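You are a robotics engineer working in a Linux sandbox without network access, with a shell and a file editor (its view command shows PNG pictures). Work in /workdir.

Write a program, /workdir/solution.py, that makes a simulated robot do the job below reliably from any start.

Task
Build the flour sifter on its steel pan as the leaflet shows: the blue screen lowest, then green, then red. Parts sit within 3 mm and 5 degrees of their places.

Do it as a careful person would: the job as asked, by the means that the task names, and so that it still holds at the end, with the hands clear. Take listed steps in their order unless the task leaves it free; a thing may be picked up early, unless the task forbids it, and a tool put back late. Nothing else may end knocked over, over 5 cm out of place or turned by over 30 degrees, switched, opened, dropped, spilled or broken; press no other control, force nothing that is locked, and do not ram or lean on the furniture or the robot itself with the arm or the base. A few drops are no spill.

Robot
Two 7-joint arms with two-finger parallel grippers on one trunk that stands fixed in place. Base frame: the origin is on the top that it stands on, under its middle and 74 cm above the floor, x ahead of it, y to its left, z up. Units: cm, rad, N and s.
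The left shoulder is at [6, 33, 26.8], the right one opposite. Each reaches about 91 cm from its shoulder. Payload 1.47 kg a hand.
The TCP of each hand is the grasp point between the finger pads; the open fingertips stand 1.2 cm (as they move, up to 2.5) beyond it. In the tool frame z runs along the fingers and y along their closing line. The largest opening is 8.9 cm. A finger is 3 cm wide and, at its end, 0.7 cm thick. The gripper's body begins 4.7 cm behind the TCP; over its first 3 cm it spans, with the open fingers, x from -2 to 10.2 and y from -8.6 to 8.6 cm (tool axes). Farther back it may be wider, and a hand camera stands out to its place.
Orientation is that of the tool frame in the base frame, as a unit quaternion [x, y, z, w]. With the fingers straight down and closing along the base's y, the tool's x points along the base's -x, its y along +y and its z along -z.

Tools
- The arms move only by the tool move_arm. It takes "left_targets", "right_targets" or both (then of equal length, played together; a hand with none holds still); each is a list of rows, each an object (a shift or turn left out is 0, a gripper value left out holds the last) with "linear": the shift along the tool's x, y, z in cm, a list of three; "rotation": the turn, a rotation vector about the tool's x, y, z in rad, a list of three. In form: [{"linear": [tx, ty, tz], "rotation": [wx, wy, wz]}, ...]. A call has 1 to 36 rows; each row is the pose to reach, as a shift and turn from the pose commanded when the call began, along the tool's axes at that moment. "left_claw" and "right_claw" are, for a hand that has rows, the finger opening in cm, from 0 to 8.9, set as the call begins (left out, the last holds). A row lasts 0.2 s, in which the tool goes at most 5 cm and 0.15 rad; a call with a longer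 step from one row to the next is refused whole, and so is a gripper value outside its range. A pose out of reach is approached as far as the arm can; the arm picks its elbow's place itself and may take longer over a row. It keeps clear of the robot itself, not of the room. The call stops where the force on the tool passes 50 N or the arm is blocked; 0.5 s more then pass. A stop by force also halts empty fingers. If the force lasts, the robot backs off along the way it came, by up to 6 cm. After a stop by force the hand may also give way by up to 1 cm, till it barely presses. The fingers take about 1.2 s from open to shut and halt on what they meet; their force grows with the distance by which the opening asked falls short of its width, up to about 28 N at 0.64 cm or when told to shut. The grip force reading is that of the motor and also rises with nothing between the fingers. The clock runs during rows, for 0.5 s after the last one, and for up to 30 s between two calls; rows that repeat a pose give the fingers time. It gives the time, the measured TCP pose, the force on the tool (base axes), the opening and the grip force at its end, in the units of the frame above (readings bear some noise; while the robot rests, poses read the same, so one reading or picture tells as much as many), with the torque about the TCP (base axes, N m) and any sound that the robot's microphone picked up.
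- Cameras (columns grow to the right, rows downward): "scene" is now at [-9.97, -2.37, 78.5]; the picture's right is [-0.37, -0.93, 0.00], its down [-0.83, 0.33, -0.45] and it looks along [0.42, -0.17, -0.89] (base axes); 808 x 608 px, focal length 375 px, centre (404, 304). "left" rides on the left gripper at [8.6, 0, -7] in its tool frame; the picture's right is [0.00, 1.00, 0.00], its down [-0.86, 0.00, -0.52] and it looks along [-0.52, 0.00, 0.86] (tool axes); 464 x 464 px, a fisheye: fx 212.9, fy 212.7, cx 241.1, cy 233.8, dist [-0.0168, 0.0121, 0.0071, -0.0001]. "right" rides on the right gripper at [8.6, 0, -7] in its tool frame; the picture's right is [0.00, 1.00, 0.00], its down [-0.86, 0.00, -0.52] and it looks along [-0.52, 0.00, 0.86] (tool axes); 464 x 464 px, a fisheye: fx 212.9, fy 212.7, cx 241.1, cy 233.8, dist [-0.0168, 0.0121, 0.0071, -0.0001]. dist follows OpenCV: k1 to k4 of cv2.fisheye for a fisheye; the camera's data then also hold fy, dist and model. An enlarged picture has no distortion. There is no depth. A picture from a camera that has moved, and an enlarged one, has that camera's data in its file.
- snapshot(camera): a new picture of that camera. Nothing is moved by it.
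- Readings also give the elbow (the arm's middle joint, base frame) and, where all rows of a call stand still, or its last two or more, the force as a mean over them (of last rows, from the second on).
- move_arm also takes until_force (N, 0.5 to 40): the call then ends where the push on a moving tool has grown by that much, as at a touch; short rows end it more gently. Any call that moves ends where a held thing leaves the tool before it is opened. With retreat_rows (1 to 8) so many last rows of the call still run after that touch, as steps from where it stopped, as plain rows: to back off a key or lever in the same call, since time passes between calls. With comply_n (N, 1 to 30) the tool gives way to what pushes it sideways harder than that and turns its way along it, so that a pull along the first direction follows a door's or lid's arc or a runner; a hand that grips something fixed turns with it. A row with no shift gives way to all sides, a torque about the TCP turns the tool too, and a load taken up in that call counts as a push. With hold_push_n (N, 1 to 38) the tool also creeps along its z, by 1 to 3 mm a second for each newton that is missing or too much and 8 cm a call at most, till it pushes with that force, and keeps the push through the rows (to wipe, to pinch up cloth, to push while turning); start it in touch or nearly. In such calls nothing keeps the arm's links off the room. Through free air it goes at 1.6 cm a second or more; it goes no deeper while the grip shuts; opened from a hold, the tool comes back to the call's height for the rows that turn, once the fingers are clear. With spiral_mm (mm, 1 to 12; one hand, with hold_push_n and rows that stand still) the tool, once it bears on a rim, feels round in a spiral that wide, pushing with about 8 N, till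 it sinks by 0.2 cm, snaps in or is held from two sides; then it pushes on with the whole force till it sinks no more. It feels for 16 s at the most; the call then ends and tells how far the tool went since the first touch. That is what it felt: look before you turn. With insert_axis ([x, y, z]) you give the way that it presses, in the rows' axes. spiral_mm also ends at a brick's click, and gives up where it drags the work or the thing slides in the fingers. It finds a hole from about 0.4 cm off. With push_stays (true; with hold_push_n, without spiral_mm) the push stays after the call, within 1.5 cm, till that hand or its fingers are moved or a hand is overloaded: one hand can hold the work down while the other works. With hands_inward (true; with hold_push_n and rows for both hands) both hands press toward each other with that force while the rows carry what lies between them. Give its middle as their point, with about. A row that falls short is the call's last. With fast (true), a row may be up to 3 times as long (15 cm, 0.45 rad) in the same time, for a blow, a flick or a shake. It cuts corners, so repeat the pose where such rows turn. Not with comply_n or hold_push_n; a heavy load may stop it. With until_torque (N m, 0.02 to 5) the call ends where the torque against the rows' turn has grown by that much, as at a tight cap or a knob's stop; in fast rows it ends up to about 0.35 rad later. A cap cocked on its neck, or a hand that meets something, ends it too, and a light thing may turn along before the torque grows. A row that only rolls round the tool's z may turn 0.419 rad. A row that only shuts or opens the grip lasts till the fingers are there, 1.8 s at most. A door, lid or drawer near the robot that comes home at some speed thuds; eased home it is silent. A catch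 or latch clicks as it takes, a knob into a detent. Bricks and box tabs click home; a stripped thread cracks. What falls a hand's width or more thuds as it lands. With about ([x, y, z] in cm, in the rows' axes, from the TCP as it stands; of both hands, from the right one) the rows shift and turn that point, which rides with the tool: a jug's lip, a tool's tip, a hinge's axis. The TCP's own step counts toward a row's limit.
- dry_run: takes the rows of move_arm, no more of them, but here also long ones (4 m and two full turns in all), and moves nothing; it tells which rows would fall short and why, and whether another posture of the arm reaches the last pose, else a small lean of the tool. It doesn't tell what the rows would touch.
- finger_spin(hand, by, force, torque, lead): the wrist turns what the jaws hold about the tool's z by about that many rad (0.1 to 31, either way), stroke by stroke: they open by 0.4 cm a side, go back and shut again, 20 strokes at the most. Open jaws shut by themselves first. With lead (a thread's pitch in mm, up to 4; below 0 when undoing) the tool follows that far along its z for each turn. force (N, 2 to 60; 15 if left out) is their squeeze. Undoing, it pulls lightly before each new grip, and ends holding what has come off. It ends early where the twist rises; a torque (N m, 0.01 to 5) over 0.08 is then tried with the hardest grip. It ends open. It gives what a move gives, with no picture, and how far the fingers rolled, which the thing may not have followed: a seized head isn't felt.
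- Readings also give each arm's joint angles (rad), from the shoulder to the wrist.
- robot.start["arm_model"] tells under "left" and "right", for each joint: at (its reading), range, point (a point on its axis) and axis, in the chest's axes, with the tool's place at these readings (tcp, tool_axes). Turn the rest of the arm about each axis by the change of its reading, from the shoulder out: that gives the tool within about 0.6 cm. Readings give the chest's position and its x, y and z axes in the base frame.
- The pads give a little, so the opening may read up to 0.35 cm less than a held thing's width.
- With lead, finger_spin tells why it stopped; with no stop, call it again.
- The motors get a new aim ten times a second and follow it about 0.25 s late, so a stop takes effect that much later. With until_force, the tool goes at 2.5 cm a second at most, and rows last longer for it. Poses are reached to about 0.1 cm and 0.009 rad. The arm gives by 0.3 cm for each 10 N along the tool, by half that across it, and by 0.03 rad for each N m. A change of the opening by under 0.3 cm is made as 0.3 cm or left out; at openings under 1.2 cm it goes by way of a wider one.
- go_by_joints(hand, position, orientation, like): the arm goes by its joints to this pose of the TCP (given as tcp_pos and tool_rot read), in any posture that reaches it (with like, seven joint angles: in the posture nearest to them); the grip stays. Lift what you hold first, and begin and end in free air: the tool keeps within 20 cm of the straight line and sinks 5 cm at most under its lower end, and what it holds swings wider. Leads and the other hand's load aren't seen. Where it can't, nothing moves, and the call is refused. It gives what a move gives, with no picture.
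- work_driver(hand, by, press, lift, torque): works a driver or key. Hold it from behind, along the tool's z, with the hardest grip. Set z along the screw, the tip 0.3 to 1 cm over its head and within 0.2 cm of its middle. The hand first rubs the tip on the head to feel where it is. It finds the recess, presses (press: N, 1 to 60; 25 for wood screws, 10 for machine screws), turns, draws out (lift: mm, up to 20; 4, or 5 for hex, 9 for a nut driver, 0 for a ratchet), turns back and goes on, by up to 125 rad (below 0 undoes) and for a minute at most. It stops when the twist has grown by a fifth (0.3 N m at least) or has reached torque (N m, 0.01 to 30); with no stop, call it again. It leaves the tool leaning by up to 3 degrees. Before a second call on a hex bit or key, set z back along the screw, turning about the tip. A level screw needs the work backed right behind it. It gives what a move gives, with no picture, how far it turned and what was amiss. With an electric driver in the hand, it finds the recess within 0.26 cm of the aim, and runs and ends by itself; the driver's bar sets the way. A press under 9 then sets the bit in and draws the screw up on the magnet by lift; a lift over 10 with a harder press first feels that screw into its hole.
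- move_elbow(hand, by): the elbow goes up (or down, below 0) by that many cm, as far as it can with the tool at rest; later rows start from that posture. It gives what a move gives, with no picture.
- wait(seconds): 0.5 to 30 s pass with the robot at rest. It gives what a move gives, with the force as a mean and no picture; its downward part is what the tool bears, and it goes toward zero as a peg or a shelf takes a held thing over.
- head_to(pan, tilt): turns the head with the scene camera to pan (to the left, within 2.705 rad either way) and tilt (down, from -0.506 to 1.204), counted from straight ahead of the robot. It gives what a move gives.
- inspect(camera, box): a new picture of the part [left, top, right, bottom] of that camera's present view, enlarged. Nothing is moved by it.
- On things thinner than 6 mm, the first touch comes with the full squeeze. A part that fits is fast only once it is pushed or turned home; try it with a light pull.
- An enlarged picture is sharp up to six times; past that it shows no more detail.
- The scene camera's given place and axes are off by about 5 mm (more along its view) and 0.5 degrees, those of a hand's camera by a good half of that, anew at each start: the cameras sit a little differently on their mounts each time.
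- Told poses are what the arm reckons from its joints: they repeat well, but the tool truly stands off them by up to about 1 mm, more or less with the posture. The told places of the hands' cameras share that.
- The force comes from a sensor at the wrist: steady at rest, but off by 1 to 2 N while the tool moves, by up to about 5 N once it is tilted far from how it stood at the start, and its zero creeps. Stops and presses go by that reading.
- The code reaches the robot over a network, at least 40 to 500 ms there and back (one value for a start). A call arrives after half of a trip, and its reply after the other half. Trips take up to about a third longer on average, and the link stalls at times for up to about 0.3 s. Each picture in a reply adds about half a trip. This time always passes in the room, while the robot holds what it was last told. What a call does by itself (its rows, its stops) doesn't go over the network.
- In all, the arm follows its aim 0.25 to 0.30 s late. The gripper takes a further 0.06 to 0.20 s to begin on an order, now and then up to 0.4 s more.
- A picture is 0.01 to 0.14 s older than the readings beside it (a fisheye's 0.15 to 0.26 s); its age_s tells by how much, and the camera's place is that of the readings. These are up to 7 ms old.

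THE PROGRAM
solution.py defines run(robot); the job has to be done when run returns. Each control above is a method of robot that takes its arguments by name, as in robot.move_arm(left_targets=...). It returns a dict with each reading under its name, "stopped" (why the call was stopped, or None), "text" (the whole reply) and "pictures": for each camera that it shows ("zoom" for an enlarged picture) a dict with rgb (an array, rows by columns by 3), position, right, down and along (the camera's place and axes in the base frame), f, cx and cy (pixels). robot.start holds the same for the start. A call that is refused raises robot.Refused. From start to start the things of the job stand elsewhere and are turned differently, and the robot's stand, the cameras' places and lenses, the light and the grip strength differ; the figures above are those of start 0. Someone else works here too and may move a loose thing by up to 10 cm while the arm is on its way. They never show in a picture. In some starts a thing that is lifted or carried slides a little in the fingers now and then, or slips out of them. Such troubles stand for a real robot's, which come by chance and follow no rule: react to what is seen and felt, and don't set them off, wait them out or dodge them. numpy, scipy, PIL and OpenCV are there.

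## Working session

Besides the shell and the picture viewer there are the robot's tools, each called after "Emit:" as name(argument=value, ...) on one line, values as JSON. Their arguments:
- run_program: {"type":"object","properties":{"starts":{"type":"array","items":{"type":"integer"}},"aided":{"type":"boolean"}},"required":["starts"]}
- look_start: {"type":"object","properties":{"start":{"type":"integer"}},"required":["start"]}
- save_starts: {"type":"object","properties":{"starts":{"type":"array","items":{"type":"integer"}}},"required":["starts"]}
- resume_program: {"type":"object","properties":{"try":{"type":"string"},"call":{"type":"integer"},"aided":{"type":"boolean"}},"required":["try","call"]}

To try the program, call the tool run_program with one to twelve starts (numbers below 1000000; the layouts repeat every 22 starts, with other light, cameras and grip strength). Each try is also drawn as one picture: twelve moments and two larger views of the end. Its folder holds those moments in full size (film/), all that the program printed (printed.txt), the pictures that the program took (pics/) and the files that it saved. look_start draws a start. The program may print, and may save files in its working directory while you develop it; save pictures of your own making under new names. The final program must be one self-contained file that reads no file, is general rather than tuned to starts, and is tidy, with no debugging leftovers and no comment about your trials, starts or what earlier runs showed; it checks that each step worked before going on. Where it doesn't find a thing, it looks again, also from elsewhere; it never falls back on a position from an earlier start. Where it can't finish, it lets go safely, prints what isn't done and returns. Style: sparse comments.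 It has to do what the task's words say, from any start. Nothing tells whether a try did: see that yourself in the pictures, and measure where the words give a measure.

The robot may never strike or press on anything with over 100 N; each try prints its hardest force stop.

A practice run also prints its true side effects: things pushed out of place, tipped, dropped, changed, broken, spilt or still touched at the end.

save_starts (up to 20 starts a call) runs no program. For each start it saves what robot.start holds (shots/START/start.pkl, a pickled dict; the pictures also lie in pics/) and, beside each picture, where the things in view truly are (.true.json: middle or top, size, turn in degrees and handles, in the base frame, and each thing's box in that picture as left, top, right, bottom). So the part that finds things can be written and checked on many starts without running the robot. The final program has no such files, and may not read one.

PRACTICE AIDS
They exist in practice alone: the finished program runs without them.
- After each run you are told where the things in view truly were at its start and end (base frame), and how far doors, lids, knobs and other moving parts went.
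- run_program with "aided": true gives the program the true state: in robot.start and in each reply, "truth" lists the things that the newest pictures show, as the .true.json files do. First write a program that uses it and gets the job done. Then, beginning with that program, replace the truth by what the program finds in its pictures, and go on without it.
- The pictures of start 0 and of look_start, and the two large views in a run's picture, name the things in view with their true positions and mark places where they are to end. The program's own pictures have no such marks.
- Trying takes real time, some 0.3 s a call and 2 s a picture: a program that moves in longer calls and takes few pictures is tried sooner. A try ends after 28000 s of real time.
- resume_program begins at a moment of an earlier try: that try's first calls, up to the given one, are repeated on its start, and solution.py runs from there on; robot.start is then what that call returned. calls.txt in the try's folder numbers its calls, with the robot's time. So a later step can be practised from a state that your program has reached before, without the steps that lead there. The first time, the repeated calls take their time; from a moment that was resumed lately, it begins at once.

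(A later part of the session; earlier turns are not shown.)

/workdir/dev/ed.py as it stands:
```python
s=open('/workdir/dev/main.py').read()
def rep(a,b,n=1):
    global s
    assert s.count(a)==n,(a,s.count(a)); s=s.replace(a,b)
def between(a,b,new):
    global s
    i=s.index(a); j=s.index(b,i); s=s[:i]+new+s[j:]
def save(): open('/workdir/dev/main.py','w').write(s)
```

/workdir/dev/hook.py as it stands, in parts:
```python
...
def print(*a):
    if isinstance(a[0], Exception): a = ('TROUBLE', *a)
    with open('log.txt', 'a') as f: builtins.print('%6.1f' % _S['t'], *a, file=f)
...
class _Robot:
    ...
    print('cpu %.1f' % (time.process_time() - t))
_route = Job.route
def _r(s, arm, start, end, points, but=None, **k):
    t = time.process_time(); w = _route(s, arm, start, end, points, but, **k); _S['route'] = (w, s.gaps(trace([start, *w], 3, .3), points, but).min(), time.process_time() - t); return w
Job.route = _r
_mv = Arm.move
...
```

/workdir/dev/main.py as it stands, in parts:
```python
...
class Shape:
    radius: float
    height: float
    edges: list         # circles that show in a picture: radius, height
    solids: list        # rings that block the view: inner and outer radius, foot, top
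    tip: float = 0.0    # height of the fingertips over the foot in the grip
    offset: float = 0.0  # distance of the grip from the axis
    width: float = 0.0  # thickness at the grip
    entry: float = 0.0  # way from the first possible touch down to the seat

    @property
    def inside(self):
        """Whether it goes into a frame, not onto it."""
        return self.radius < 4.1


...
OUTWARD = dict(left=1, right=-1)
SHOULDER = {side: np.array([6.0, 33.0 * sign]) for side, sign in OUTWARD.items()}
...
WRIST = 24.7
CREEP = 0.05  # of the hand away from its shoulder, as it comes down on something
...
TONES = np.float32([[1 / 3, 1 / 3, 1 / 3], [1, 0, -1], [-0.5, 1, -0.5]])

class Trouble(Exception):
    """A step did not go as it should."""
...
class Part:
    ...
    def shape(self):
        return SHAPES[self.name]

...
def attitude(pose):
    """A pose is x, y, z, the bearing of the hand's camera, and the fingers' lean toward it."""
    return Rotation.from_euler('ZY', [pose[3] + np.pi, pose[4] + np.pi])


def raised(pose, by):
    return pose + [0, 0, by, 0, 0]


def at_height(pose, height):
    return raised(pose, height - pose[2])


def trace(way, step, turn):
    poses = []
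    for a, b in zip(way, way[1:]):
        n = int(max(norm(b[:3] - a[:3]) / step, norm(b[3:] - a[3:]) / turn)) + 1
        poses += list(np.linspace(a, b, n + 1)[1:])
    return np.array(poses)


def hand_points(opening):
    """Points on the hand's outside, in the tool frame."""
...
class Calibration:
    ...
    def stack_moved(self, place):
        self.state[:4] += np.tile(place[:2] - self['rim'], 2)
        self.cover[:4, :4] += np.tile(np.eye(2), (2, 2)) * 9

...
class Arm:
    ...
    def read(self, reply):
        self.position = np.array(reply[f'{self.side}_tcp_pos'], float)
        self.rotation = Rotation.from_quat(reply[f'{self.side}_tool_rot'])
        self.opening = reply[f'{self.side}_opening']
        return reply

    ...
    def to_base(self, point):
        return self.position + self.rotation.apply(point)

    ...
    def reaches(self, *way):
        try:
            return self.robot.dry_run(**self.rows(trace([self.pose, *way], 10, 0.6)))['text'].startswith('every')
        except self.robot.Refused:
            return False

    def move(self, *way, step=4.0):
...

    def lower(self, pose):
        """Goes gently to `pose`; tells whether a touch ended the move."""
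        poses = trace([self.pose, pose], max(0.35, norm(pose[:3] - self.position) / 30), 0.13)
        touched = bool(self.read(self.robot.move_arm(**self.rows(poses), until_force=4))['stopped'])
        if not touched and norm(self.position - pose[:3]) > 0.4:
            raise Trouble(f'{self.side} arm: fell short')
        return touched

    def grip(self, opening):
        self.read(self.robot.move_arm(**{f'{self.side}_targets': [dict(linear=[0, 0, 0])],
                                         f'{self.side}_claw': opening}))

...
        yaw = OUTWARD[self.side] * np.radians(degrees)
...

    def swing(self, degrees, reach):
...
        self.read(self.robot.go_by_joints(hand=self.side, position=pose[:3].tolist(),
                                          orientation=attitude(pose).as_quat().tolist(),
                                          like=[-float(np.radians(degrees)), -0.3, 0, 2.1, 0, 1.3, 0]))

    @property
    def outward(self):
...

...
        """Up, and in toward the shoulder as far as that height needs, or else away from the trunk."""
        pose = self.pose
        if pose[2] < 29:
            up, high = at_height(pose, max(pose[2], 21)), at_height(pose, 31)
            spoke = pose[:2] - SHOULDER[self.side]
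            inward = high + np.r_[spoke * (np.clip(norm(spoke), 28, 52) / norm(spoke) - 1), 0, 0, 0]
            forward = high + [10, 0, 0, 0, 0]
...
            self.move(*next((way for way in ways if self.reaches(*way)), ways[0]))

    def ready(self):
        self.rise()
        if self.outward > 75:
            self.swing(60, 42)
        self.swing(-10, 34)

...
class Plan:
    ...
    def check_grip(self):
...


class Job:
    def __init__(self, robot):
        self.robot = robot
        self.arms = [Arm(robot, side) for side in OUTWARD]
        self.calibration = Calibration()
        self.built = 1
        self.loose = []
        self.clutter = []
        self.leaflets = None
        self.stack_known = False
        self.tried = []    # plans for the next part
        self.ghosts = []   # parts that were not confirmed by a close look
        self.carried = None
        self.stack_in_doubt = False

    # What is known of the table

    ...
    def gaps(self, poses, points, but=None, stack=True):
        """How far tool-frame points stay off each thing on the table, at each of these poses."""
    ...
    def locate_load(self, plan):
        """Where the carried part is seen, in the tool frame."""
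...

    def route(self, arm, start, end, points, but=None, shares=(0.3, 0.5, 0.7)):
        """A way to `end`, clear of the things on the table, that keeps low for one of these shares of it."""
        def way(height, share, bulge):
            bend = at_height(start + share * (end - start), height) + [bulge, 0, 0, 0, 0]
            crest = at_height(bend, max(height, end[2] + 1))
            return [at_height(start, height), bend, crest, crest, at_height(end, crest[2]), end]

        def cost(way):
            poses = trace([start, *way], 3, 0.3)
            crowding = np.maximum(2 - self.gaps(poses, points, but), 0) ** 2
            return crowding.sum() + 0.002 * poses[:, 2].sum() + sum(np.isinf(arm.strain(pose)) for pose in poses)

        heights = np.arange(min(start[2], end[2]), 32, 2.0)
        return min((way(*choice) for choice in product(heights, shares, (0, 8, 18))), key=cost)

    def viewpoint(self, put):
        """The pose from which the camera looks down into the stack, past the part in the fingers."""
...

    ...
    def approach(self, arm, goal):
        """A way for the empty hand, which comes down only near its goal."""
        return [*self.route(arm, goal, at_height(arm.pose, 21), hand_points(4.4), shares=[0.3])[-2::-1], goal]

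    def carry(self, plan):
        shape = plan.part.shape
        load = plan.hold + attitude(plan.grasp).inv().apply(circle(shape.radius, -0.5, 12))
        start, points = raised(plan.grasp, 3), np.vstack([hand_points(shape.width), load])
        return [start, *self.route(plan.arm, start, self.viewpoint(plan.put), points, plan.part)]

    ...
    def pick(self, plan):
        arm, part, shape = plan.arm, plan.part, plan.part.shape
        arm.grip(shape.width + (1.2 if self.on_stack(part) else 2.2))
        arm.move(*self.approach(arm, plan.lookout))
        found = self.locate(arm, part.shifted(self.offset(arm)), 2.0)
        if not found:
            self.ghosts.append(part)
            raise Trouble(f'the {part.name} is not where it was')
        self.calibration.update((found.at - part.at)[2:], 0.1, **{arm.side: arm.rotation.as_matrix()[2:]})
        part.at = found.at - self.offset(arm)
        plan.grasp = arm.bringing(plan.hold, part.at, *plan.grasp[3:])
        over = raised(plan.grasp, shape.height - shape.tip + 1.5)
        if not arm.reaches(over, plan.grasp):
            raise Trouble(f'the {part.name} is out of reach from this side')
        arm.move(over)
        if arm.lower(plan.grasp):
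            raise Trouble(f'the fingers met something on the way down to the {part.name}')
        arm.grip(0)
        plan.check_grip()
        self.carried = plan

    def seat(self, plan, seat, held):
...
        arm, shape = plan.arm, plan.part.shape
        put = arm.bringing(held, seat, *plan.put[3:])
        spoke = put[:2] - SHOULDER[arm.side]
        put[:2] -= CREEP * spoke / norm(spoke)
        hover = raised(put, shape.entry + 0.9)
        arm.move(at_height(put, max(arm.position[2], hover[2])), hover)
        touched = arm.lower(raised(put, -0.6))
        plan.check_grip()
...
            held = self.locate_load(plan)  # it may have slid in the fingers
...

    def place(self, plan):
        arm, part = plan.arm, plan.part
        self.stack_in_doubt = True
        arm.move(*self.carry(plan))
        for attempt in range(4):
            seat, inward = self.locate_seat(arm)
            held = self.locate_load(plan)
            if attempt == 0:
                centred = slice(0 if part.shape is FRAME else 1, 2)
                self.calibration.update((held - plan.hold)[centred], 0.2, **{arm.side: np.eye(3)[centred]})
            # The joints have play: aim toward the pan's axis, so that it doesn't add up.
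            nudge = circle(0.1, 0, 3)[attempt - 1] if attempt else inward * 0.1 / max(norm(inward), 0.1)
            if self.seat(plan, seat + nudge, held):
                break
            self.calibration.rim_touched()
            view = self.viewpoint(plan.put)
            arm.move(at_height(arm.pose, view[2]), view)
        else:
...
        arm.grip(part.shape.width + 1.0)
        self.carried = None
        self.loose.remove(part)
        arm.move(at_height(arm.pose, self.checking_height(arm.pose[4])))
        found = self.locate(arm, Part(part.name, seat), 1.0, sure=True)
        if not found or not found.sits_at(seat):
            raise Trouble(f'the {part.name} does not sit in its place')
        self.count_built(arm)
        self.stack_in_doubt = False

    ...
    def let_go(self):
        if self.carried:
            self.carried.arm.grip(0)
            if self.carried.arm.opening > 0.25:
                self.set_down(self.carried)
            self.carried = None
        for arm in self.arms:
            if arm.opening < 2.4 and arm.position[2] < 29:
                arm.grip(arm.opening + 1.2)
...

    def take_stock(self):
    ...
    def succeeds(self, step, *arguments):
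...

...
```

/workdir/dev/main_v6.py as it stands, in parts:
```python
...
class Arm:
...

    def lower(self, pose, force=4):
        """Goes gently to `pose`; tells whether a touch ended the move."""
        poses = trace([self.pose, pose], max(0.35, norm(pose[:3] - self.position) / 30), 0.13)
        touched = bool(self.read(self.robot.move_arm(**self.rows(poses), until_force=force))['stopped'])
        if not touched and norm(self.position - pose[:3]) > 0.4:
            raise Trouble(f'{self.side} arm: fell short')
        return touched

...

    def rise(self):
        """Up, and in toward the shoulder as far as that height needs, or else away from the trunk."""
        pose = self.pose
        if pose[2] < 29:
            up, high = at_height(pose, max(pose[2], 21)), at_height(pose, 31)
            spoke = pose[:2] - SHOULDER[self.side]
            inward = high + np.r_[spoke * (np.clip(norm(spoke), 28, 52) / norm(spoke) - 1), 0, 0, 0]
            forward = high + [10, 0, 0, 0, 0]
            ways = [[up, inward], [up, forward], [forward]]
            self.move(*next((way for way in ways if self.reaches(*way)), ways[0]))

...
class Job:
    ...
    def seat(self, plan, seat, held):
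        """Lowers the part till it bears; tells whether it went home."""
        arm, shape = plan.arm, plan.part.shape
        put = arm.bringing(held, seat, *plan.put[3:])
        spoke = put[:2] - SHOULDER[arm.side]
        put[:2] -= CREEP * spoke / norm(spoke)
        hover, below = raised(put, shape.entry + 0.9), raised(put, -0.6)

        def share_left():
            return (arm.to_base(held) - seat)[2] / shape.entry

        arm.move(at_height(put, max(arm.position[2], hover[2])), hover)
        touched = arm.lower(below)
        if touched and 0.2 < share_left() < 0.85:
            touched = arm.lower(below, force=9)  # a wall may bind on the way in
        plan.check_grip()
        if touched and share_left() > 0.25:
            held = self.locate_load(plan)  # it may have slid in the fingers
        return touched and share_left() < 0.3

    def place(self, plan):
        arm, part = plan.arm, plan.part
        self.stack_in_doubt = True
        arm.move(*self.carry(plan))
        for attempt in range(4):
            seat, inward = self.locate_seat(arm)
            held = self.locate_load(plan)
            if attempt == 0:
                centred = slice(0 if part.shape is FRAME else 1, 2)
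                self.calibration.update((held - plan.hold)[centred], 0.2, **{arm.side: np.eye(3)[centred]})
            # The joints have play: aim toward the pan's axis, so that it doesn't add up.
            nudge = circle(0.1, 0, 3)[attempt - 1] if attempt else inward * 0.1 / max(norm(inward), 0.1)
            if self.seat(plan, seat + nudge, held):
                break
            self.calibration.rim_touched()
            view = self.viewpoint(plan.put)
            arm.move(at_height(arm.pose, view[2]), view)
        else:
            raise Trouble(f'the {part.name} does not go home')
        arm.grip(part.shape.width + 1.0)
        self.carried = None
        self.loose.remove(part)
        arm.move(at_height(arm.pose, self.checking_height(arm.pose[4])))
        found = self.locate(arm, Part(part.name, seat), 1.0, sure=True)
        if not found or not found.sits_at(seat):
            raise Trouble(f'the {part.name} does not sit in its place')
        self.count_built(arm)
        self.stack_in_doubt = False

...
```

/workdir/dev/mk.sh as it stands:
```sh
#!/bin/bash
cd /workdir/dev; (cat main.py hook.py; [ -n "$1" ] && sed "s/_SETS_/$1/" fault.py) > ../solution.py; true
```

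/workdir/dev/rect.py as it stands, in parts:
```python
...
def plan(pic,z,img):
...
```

```bash
cd /workdir/dev; cp main.py main_v6.py; python3 - <<'EOF'
from ed import *
rep("    def lower(self, pose, force=4):", "    def lower(self, pose):")
rep("until_force=force))['stopped'])", "until_force=4))['stopped'])")
between("        hover, below = raised(put, shape.entry + 0.9)", "    def place(self, plan):", '''        hover = raised(put, shape.entry + 0.9)
        arm.move(at_height(put, max(arm.position[2], hover[2])), hover)
        touched = arm.lower(raised(put, -0.6))
        plan.check_grip()
        if touched and (arm.to_base(held) - seat)[2] > ENTERED:
            held = self.locate_load(plan)  # it may have slid in the fingers
        return touched and (arm.to_base(held) - seat)[2] < ENTERED

''')
rep('''"""Lowers the part till it bears; tells whether it went home."""''', '''"""Lowers the part till it bears; tells whether it has entered."""''')
rep("raise Trouble(f'the {part.name} does not go home')", "raise Trouble(f'the {part.name} does not go in')")
rep('''CREEP = 0.05  # of the hand away from its shoulder, as it comes down on something
''', '''CREEP = 0.05  # of the hand away from its shoulder, as it comes down on something
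ENTERED = 0.55  # from this height over its seat a part slides home when let go
''')
between("    def swing(self, degrees, reach):", "    @property\n    def outward", '''    def aloft(self, degrees, reach):
        """A pose high over the table, so many degrees outward from straight ahead."""
        yaw = OUTWARD[self.side] * np.radians(degrees)
        return np.r_[SHOULDER[self.side] + reach * np.array([np.cos(yaw), np.sin(yaw)]), 31, yaw, 0]

    def swing(self, degrees, reach):
        """Goes aloft, with the elbow up."""
        pose = self.aloft(degrees, reach)
        self.read(self.robot.go_by_joints(hand=self.side, position=pose[:3].tolist(),
                                          orientation=attitude(pose).as_quat().tolist(),
                                          like=[-float(np.radians(degrees)), -0.3, 0, 2.1, 0, 1.3, 0]))

''')
rep("    def rise(self):", "    def rise(self, *other_ways):")
rep("ways = [[up, inward], [up, forward], [forward]]", "ways = [[up, inward], [up, forward], [forward], *other_ways]")
rep('''                arm.grip(arm.opening + 1.2)
            arm.rise()
''', '''                arm.grip(arm.opening + 1.2)
            arm.rise(self.route(arm, raised(arm.pose, 6), arm.aloft(-10, 34), hand_points(arm.opening)))
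''')
save()
EOF
diff main_v6.py main.py; awk '$2>955 && $2<977' ../runs/031_start233/calls.txt
```

```text
57a58
> ENTERED = 0.55  # from this height over its seat a part slides home when let go
483c484
<     def lower(self, pose, force=4):
---
>     def lower(self, pose):
486c487
<         touched = bool(self.read(self.robot.move_arm(**self.rows(poses), until_force=force))['stopped'])
---
>         touched = bool(self.read(self.robot.move_arm(**self.rows(poses), until_force=4))['stopped'])
495,496c496,497
<     def swing(self, degrees, reach):
<         """Goes high over the table, so many degrees outward from straight ahead, with the elbow up."""
---
>     def aloft(self, degrees, reach):
>         """A pose high over the table, so many degrees outward from straight ahead."""
498c499,503
<         pose = np.r_[SHOULDER[self.side] + reach * np.array([np.cos(yaw), np.sin(yaw)]), 31, yaw, 0]
---
>         return np.r_[SHOULDER[self.side] + reach * np.array([np.cos(yaw), np.sin(yaw)]), 31, yaw, 0]
> 
>     def swing(self, degrees, reach):
>         """Goes aloft, with the elbow up."""
>         pose = self.aloft(degrees, reach)
507c512
<     def rise(self):
---
>     def rise(self, *other_ways):
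515c520
<             ways = [[up, inward], [up, forward], [forward]]
---
>             ways = [[up, inward], [up, forward], [forward], *other_ways]
854c859
<         """Lowers the part till it bears; tells whether it went home."""
---
>         """Lowers the part till it bears; tells whether it has entered."""
859,863c864
<         hover, below = raised(put, shape.entry + 0.9), raised(put, -0.6)
< 
<         def share_left():
<             return (arm.to_base(held) - seat)[2] / shape.entry
< 
---
>         hover = raised(put, shape.entry + 0.9)
865,867c866
<         touched = arm.lower(below)
<         if touched and 0.2 < share_left() < 0.85:
<             touched = arm.lower(below, force=9)  # a wall may bind on the way in
---
>         touched = arm.lower(raised(put, -0.6))
869c868
<         if touched and share_left() > 0.25:
---
>         if touched and (arm.to_base(held) - seat)[2] > ENTERED:
871c870
<         return touched and share_left() < 0.3
---
>         return touched and (arm.to_base(held) - seat)[2] < ENTERED
891c890
<             raise Trouble(f'the {part.name} does not go home')
---
>             raise Trouble(f'the {part.name} does not go in')
945c944
<             arm.rise()
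---
>             arm.rise(self.route(arm, raised(arm.pose, 6), arm.aloft(-10, 34), hand_points(arm.opening)))
519 956.1 s go_by_joints
520 956.8 s dry_run
521 958.5 s move_arm
522 965.3 s move_arm
523 965.6 s inspect
524 966.2 s dry_run
525 967.7 s move_arm
526 969.9 s move_arm
527 971.5 s move_arm
528 972.9 s move_arm
529 973.2 s dry_run
530 973.5 s dry_run
531 973.9 s dry_run
532 975.3 s move_arm
533 976.7 s move_arm
```

```bash
cd /workdir; ./dev/mk.sh; cat >> solution.py <<'EOF'

def run(robot):
    r = _Robot(robot)
    r.start = dict(robot.start, pictures={k: robot.snapshot(camera=k)['pictures'][k] for k in OUTWARD})
    job = Job(r); job.built = 9; job.calibration.stack_moved(np.array([26.73, -1.6])); job.stack_known = True
    job.loose = [Part('lid', np.array([40., -21, 0])), Part('sweeper', np.array([25.4, 28.4, 0]))]
    print(job.succeeds(job.withdraw), [a.pose for a in job.arms])
    builtins.print(open('log.txt').read())
EOF
```

```text
(no output)
```

Emit:
resume_program(try="031_start233", call=527, aided=true)

```text
start 233: the program ran to its end; ended at 977 s after 8 calls; force stops 1, the hardest at 50 N; side effects: none; picture: runs/036_start233/film.png
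truly, at the start (base frame, cm): sifter pan middle [26.7, -1.6, 1.8], turned 94.0 degrees; sieve frame middle [25.9, 10.9, 2.0], turned 52.0 degrees; fine screen middle [54.8, -34.1, 1.1], turned 62.0 degrees; sweeper middle [43.4, 29.1, 0.8], turned 36.0 degrees; sieve frame middle [12.0, -5.5, 2.0], turned -108.0 degrees; medium screen middle [40.0, 9.2, 1.1], turned -58.0 degrees; sweeper middle [20.2, -26.9, 0.8], turned 47.0 degrees; sieve frame middle [11.3, 10.9, 2.0], turned -87.0 degrees; coarse screen middle [41.9, -33.7, 1.1], turned -14.0 degrees; sweeper middle [30.0, 25.5, 0.8], turned 143.0 degrees; sifter lid middle [39.2, -19.8, 1.5], turned -100.0 degrees; flour sifter leaflet middle [63.4, -3.0, 13.3], turned -90.0 degrees
truly, at the end (base frame, cm): sifter pan middle [26.7, -1.6, 1.8], turned 94.0 degrees; sieve frame middle [26.8, -1.6, 8.2], turned 51.0 degrees; sieve frame middle [26.7, -1.6, 4.9], turned -104.0 degrees; sieve frame middle [26.7, -1.7, 11.5], turned -70.0 degrees; coarse screen middle [26.7, -1.7, 11.6], turned 48.0 degrees; sweeper middle [23.6, 27.1, 0.8], turned -130.0 degrees; sifter lid middle [39.2, -19.8, 1.5], turned -100.0 degrees; bush middle [25.5, 41.5, 0.9], turned -90.0 degrees; spindle middle [41.5, 37.8, 8.1], turned -90.0 degrees; ring burr middle [31.8, 44.0, 1.2], turned -90.0 degrees; spindle holder middle [41.5, 37.8, 1.5], turned -90.0 degrees; spacer middle [24.5, 47.5, 0.5], turned -90.0 degrees; setting ring middle [39.5, 46.5, 0.5], turned -90.0 degrees; cone burr middle [30.8, 52.5, 1.3], turned -90.0 degrees; bush middle [24.5, 53.5, 0.9], turned -90.0 degrees; thumb nut middle [38.0, 53.0, 0.7], turned -90.0 degrees
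 973.8    dry: right hand would fall short: row 2, 3, 4 (row 2: the arm would meet the other arm; short by 7.3 cm and 0.0 rad; another posture of the arm reaches the last pose
 973.8    dry: right hand would fall short: row 2, 3, 4 (row 2: the arm would meet the other arm; short by 7.3 cm and 0.0 rad; no clear posture reaches the last pose from here
 973.8    dry: right hand would fall short: row 3 (row 3: the arm is stretched; short by 4.7 cm and 0.0 rad; no clear posture reaches the last pose from here; it does with the
 973.8    dry: right hand would fall short: row 2 (row 2: the arm would meet the other arm; short by 0.6 cm and 0.0 rad; another posture of the arm reaches the last pose)
 976.9    NOTE move_arm None ['right hand out of reach, approached as far as the arm can: row 3 (row 3: the arm would meet the other arm; short by 0.7 cm and 0.0 rad)']
 976.9 Setback: right arm: fell short
 976.9 False [array([-30.68,  63.94,  31.02,   2.44,  -0.  ]), array([24.97, 29.  , 13.61,  2.36, -0.  ])]
```

```bash
cd /workdir/dev; python3 - <<'EOF'
from ed import *
between("    def aloft(self, degrees, reach):", "        self.read(self.robot.go_by_joints(", '''    def swing(self, degrees, reach):
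        """Goes high over the table, so many degrees outward from straight ahead, with the elbow up."""
        yaw = OUTWARD[self.side] * np.radians(degrees)
        pose = np.r_[SHOULDER[self.side] + reach * np.array([np.cos(yaw), np.sin(yaw)]), 31, yaw, 0]
''')
between("    def rise(self, *other_ways):", "    def ready(self):", '''    def rise(self, way_back=()):
        """Up, and in toward the shoulder as far as that height needs; or else by another way that is open."""
        pose = self.pose
        if pose[2] < 29:
            up, high = at_height(pose, max(pose[2], 21)), at_height(pose, 31)
            spoke = pose[:2] - SHOULDER[self.side]
            inward = high + np.r_[spoke * (np.clip(norm(spoke), 28, 52) / norm(spoke) - 1), 0, 0, 0]
            forward = high + [10, 0, 0, 0, 0]
            ways = [[up, inward], [up, forward], [forward], way_back]
            self.move(*next((way for way in ways if way and self.reaches(*way)), ways[0]))

''')
rep("            arm.rise(self.route(arm, raised(arm.pose, 6), arm.aloft(-10, 34), hand_points(arm.opening)))\n",
    "            arm.rise(self.way_back)\n        self.way_back = []\n")
rep('''        arm.move(*self.approach(arm, plan.lookout))
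''', '''        way = [arm.pose, *self.approach(arm, plan.lookout)]
        arm.move(*way[1:])
        self.way_back = way[::-1]
''')
rep('''        plan.check_grip()
        self.carried = plan
''', '''        plan.check_grip()
        self.carried, self.way_back = plan, []
''')
rep('''        self.carried = None
        self.stack_in_doubt = False

    # What''', '''        self.way_back = []  # for a hand that comes away empty
        self.carried = None
        self.stack_in_doubt = False

    # What''')
rep("        self.tried = []    # plans", "        self.tried = []     # plans")
rep("        self.ghosts = []   # parts", "        self.ghosts = []    # parts")
save()
EOF
diff main_v6.py main.py; ./mk.sh; cat >> ../solution.py <<'EOF'

def run(robot):
    r = _Robot(robot)
    r.start = dict(robot.start, pictures={k: robot.snapshot(camera=k)['pictures'][k] for k in OUTWARD})
    job = Job(r); job.built = 9; job.calibration.stack_moved(np.array([26.73, -1.6])); job.stack_known = True
    job.loose = [Part('lid', np.array([40., -21, 0])), Part('sweeper', np.array([25.4, 28.4, 0]))]
    job.leaflets = (54.0, [np.array([-24., 18.])])
    plans = [p for p in job.plans('sweeper') if p.arm.side == 'right' and abs(p.grasp[3] - 2.36) < .05 and p.grasp[4] == 0]
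    plan = plans[0]; print(plan.grasp, plan.put)
    print(job.succeeds(job.pick, plan))
    print(job.succeeds(job.withdraw), [a.pose for a in job.arms])
    builtins.print(open('log.txt').read())
EOF
```

```text
57a58
> ENTERED = 0.55  # from this height over its seat a part slides home when let go
483c484
<     def lower(self, pose, force=4):
---
>     def lower(self, pose):
486c487
<         touched = bool(self.read(self.robot.move_arm(**self.rows(poses), until_force=force))['stopped'])
---
>         touched = bool(self.read(self.robot.move_arm(**self.rows(poses), until_force=4))['stopped'])
507,508c508,509
<     def rise(self):
<         """Up, and in toward the shoulder as far as that height needs, or else away from the trunk."""
---
>     def rise(self, way_back=()):
>         """Up, and in toward the shoulder as far as that height needs; or else by another way that is open."""
515,516c516,517
<             ways = [[up, inward], [up, forward], [forward]]
<             self.move(*next((way for way in ways if self.reaches(*way)), ways[0]))
---
>             ways = [[up, inward], [up, forward], [forward], way_back]
>             self.move(*next((way for way in ways if way and self.reaches(*way)), ways[0]))
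574,575c575,577
<         self.tried = []    # plans for the next part
<         self.ghosts = []   # parts that were not confirmed by a close look
---
>         self.tried = []     # plans for the next part
>         self.ghosts = []    # parts that were not confirmed by a close look
>         self.way_back = []  # for a hand that comes away empty
835c837,839
<         arm.move(*self.approach(arm, plan.lookout))
---
>         way = [arm.pose, *self.approach(arm, plan.lookout)]
>         arm.move(*way[1:])
>         self.way_back = way[::-1]
851c855
<         self.carried = plan
---
>         self.carried, self.way_back = plan, []
854c858
<         """Lowers the part till it bears; tells whether it went home."""
---
>         """Lowers the part till it bears; tells whether it has entered."""
859,863c863
<         hover, below = raised(put, shape.entry + 0.9), raised(put, -0.6)
< 
<         def share_left():
<             return (arm.to_base(held) - seat)[2] / shape.entry
< 
---
>         hover = raised(put, shape.entry + 0.9)
865,867c865
<         touched = arm.lower(below)
<         if touched and 0.2 < share_left() < 0.85:
<             touched = arm.lower(below, force=9)  # a wall may bind on the way in
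---
>         touched = arm.lower(raised(put, -0.6))
869c867
<         if touched and share_left() > 0.25:
---
>         if touched and (arm.to_base(held) - seat)[2] > ENTERED:
871c869
<         return touched and share_left() < 0.3
---
>         return touched and (arm.to_base(held) - seat)[2] < ENTERED
891c889
<             raise Trouble(f'the {part.name} does not go home')
---
>             raise Trouble(f'the {part.name} does not go in')
945c943,944
<             arm.rise()
---
>             arm.rise(self.way_back)
>         self.way_back = []
```

Emit:
resume_program(try="031_start233", call=519, aided=true)

```text
start 233: the program ran to its end; ended at 979 s after 16 calls; force stops 0; side effects: none; picture: runs/037_start233/film.png
truly, at the start (base frame, cm): sifter pan middle [26.7, -1.6, 1.8], turned 94.0 degrees; sieve frame middle [25.9, 10.9, 2.0], turned 52.0 degrees; fine screen middle [54.8, -34.1, 1.1], turned 62.0 degrees; sweeper middle [43.4, 29.1, 0.8], turned 36.0 degrees; sieve frame middle [12.0, -5.5, 2.0], turned -108.0 degrees; medium screen middle [40.0, 9.2, 1.1], turned -58.0 degrees; sweeper middle [20.2, -26.9, 0.8], turned 47.0 degrees; sieve frame middle [11.3, 10.9, 2.0], turned -87.0 degrees; coarse screen middle [41.9, -33.7, 1.1], turned -14.0 degrees; sweeper middle [30.0, 25.5, 0.8], turned 143.0 degrees; sifter lid middle [39.2, -19.8, 1.5], turned -100.0 degrees; flour sifter leaflet middle [63.4, -3.0, 13.3], turned -90.0 degrees
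truly, at the end (base frame, cm): 
   0.0 [25.4  28.4   3.22  2.36  0.  ] [26.73 -1.6  14.12  1.05  0.  ]
 958.8    route [25. 28.  9.] [38. 12.  9.] [ 39. -27.  21.] gap 4.2 cpu 0.11
 965.6    fit 1 sweeper [25.32 28.54 -0.58] d [-0.08  0.14 -0.58] tilt [-0.1 -0. ] f 1024 score 0.64
 972.1 True
 973.2    route [25. 29.  6.] [25. 11.  6.] [24. -6. 19.] gap 1.5 cpu 0.26
 974.8    NOTE move_arm stopped in row 2 (right hand): the held thing left the tool; the commanded pose is now the measured one []
 974.8 Setback: right arm: stopped in row 2 (right hand): the held thing left the tool; the commanded pose is now the measured one
 976.3    dry: right hand would fall short: row 1, 2, 3, 4 (row 1: the arm would meet the other arm; short by 1.4 cm and 0.0 rad; another posture of the arm reaches the last p
 976.3    dry: right hand would fall short: row 1, 2, 3, 4 (row 1: the arm would meet the other arm; short by 1.4 cm and 0.0 rad; no clear posture reaches the last pose from h
 976.3    dry: right hand would fall short: row 3 (row 3: the arm is stretched; short by 4.0 cm and 0.0 rad; no clear posture reaches the last pose from here; it does with the
 978.4    NOTE move_arm None ['right hand out of reach, approached as far as the arm can: row 2 (row 2: the arm would meet the other arm; short by 3.2 cm and 0.0 rad)']
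 978.4 Setback: right arm: fell short
 978.4 False [array([-30.7 ,  63.94,  31.02,   2.44,  -0.  ]), array([25.33, 28.6 , 14.09,  2.35,  0.  ])]
```

```bash
cd /workdir/dev; python3 - <<'EOF'
from ed import *
between("    def swing(self, degrees, reach):", "        self.read(self.robot.go_by_joints(", '''    def aloft(self, degrees, reach):
        """A pose high over the table, so many degrees outward from straight ahead."""
        yaw = OUTWARD[self.side] * np.radians(degrees)
        return np.r_[SHOULDER[self.side] + reach * np.array([np.cos(yaw), np.sin(yaw)]), 31, yaw, 0]

    def swing(self, degrees, reach):
        """Goes aloft, with the elbow up."""
        pose = self.aloft(degrees, reach)
''')
rep("    def rise(self, way_back=()):", "    def rise(self, *other_ways):")
rep("[forward], way_back]", "[forward], *other_ways]")
rep("if way and self.reaches(*way)), ways[0]))", "if self.reaches(*way)), ways[0]))")
rep("            arm.rise(self.way_back)\n        self.way_back = []\n",
    "            start = at_height(arm.pose, max(arm.position[2], 9))\n"
    "            arm.rise(*self.routes(arm, start, arm.aloft(-10, 34), hand_points(arm.opening))[:20])\n")
rep('''        way = [arm.pose, *self.approach(arm, plan.lookout)]
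        arm.move(*way[1:])
        self.way_back = way[::-1]
''', '''        arm.move(*self.approach(arm, plan.lookout))
''')
rep("        self.carried, self.way_back = plan, []\n", "        self.carried = plan\n")
rep("        self.way_back = []  # for a hand that comes away empty\n", "")
rep("        self.tried = []     # plans", "        self.tried = []   # plans")
rep("        self.ghosts = []    # parts", "        self.ghosts = []  # parts")
rep('''    def route(self, arm, start, end, points, but=None, shares=(0.3, 0.5, 0.7)):
        """A way to `end`, clear of the things on the table, that keeps low for one of these shares of it."""
''', '''    def routes(self, arm, start, end, points, but=None, shares=(0.3, 0.5, 0.7)):
        """Ways to `end` that keep low for one of these shares of the distance, the clearest first."""
''')
rep("        return min((way(*choice) for choice in product(heights, shares, (0, 8, 18))), key=cost)",
    "        return sorted((way(*choice) for choice in product(heights, shares, (0, 8, 18))), key=cost)")
rep("        return [*self.route(arm, goal, at_height(arm.pose, 21), hand_points(4.4), shares=[0.3])[-2::-1], goal]",
    "        way_out = self.routes(arm, goal, at_height(arm.pose, 21), hand_points(4.4), shares=[0.3])[0]\n"
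    "        return [*way_out[-2::-1], goal]")
rep("*self.route(plan.arm, start, self.viewpoint(plan.put), points, plan.part)]", "*self.routes(plan.arm, start, self.viewpoint(plan.put), points, plan.part)[0]]")
save()
h=open('hook.py').read()
h=h.replace("_route = Job.route\n","_route = Job.routes\n").replace("Job.route = _r","Job.routes = _r").replace("(w, s.gaps(trace([start, *w], 3, .3)","(w[0], s.gaps(trace([start, *w[0]], 3, .3)")
open('hook.py','w').write(h)
EOF
diff main_v6.py main.py | grep '^>' ; awk 'length>120' main.py; cat > stuck.py <<'EOF'

def run(robot):
    r = _Robot(robot)
    r.start = dict(robot.start, pictures={k: robot.snapshot(camera=k)['pictures'][k] for k in OUTWARD})
    job = Job(r); job.built = 9; job.calibration.stack_moved(np.array([26.73, -1.6])); job.stack_known = True
    job.loose = [Part('lid', np.array([40., -21, 0])), Part('sweeper', np.array([25.4, 28.4, 0]))]
    job.leaflets = (54.0, [np.array([-24., 18.])])
    print(job.succeeds(job.withdraw), [a.pose for a in job.arms])
    builtins.print('\n'.join(l[:110] for l in open('log.txt').read().split('\n')))
EOF
./mk.sh; cat stuck.py >> ../solution.py
```

```text
> ENTERED = 0.55  # from this height over its seat a part slides home when let go
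>     def lower(self, pose):
>         touched = bool(self.read(self.robot.move_arm(**self.rows(poses), until_force=4))['stopped'])
>     def aloft(self, degrees, reach):
>         """A pose high over the table, so many degrees outward from straight ahead."""
>         return np.r_[SHOULDER[self.side] + reach * np.array([np.cos(yaw), np.sin(yaw)]), 31, yaw, 0]
> 
>     def swing(self, degrees, reach):
>         """Goes aloft, with the elbow up."""
>         pose = self.aloft(degrees, reach)
>     def rise(self, *other_ways):
>         """Up, and in toward the shoulder as far as that height needs; or else by another way that is open."""
>             ways = [[up, inward], [up, forward], [forward], *other_ways]
>         self.tried = []   # plans for the next part
>         self.ghosts = []  # parts that were not confirmed by a close look
>     def routes(self, arm, start, end, points, but=None, shares=(0.3, 0.5, 0.7)):
>         """Ways to `end` that keep low for one of these shares of the distance, the clearest first."""
>         return sorted((way(*choice) for choice in product(heights, shares, (0, 8, 18))), key=cost)
>         way_out = self.routes(arm, goal, at_height(arm.pose, 21), hand_points(4.4), shares=[0.3])[0]
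>         return [*way_out[-2::-1], goal]
>         return [start, *self.routes(plan.arm, start, self.viewpoint(plan.put), points, plan.part)[0]]
>         """Lowers the part till it bears; tells whether it has entered."""
>         hover = raised(put, shape.entry + 0.9)
>         touched = arm.lower(raised(put, -0.6))
>         if touched and (arm.to_base(held) - seat)[2] > ENTERED:
>         return touched and (arm.to_base(held) - seat)[2] < ENTERED
>             raise Trouble(f'the {part.name} does not go in')
>             start = at_height(arm.pose, max(arm.position[2], 9))
>             arm.rise(*self.routes(arm, start, arm.aloft(-10, 34), hand_points(arm.opening))[:20])
```

Emit:
resume_program(try="031_start233", call=527, aided=true)

```text
start 233: the program ran to its end; ended at 989 s after 10 calls; force stops 1, the hardest at 50 N; side effects: none; picture: runs/038_start233/film.png
truly, at the start (base frame, cm): sifter pan middle [26.7, -1.6, 1.8], turned 94.0 degrees; sieve frame middle [25.9, 10.9, 2.0], turned 52.0 degrees; fine screen middle [54.8, -34.1, 1.1], turned 62.0 degrees; sweeper middle [43.4, 29.1, 0.8], turned 36.0 degrees; sieve frame middle [12.0, -5.5, 2.0], turned -108.0 degrees; medium screen middle [40.0, 9.2, 1.1], turned -58.0 degrees; sweeper middle [20.2, -26.9, 0.8], turned 47.0 degrees; sieve frame middle [11.3, 10.9, 2.0], turned -87.0 degrees; coarse screen middle [41.9, -33.7, 1.1], turned -14.0 degrees; sweeper middle [30.0, 25.5, 0.8], turned 143.0 degrees; sifter lid middle [39.2, -19.8, 1.5], turned -100.0 degrees; flour sifter leaflet middle [63.4, -3.0, 13.3], turned -90.0 degrees
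truly, at the end (base frame, cm): sifter pan middle [26.7, -1.6, 1.8], turned 94.0 degrees; sieve frame middle [26.8, -1.6, 8.2], turned 51.0 degrees; sieve frame middle [26.7, -1.6, 4.9], turned -104.0 degrees; sieve frame middle [26.7, -1.7, 11.5], turned -70.0 degrees; coarse screen middle [26.7, -1.7, 11.6], turned 48.0 degrees; sweeper middle [23.6, 27.1, 0.8], turned -130.0 degrees; sifter lid middle [39.2, -19.8, 1.5], turned -100.0 degrees
 973.8    dry: right hand would fall short: row 2, 3, 4 (row 2: the arm would meet the other arm; short by 7.3
 973.8    dry: right hand would fall short: row 2, 3, 4 (row 2: the arm would meet the other arm; short by 7.3
 973.8    dry: right hand would fall short: row 3 (row 3: the arm is stretched; short by 4.7 cm and 0.0 rad; n
 973.8    route [25. 29. 13.] [ 43. -10.  13.] [ 39. -27.  31.] gap 2.3 cpu 0.27
 988.4 True [array([-30.68,  63.94,  31.02,   2.44,  -0.  ]), array([-30.76, -63.92,  31.02,  -2.44,  -0.  ])]
```

Emit:
resume_program(try="031_start233", call=532, aided=true)

```text
start 233: the program ran to its end; ended at 991 s after 10 calls; force stops 1, the hardest at 50 N; side effects: none; picture: runs/039_start233/film.png
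truly, at the start (base frame, cm): sifter pan middle [26.7, -1.6, 1.8], turned 94.0 degrees; sieve frame middle [25.9, 10.9, 2.0], turned 52.0 degrees; fine screen middle [54.8, -34.1, 1.1], turned 62.0 degrees; sweeper middle [43.4, 29.1, 0.8], turned 36.0 degrees; sieve frame middle [12.0, -5.5, 2.0], turned -108.0 degrees; medium screen middle [40.0, 9.2, 1.1], turned -58.0 degrees; sweeper middle [20.2, -26.9, 0.8], turned 47.0 degrees; sieve frame middle [11.3, 10.9, 2.0], turned -87.0 degrees; coarse screen middle [41.9, -33.7, 1.1], turned -14.0 degrees; sweeper middle [30.0, 25.5, 0.8], turned 143.0 degrees; sifter lid middle [39.2, -19.8, 1.5], turned -100.0 degrees; flour sifter leaflet middle [63.4, -3.0, 13.3], turned -90.0 degrees
truly, at the end (base frame, cm): sifter pan middle [26.7, -1.6, 1.8], turned 94.0 degrees; sieve frame middle [26.8, -1.6, 8.2], turned 51.0 degrees; sieve frame middle [26.7, -1.6, 4.9], turned -104.0 degrees; sieve frame middle [26.7, -1.7, 11.5], turned -70.0 degrees; coarse screen middle [26.7, -1.7, 11.6], turned 48.0 degrees; sweeper middle [23.6, 27.1, 0.8], turned -130.0 degrees; sifter lid middle [39.2, -19.8, 1.5], turned -100.0 degrees
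 977.6    dry: right hand would fall short: row 1, 2, 3 (row 1: the arm would meet the other arm; short by 7.4
 977.6    dry: right hand would fall short: row 1, 2, 3 (row 1: the arm would meet the other arm; short by 7.4
 977.6    dry: right hand would fall short: row 1, 2, 3 (row 1: the arm would meet the other arm; short by 6.6
 977.6    route [25. 29. 14.] [ 43. -10.  14.] [ 39. -27.  31.] gap 2.9 cpu 0.22
 990.5 True [array([-30.68,  63.94,  31.02,   2.44,  -0.  ]), array([-30.81, -63.77,  30.99,  -2.45,   0.  ])]
```

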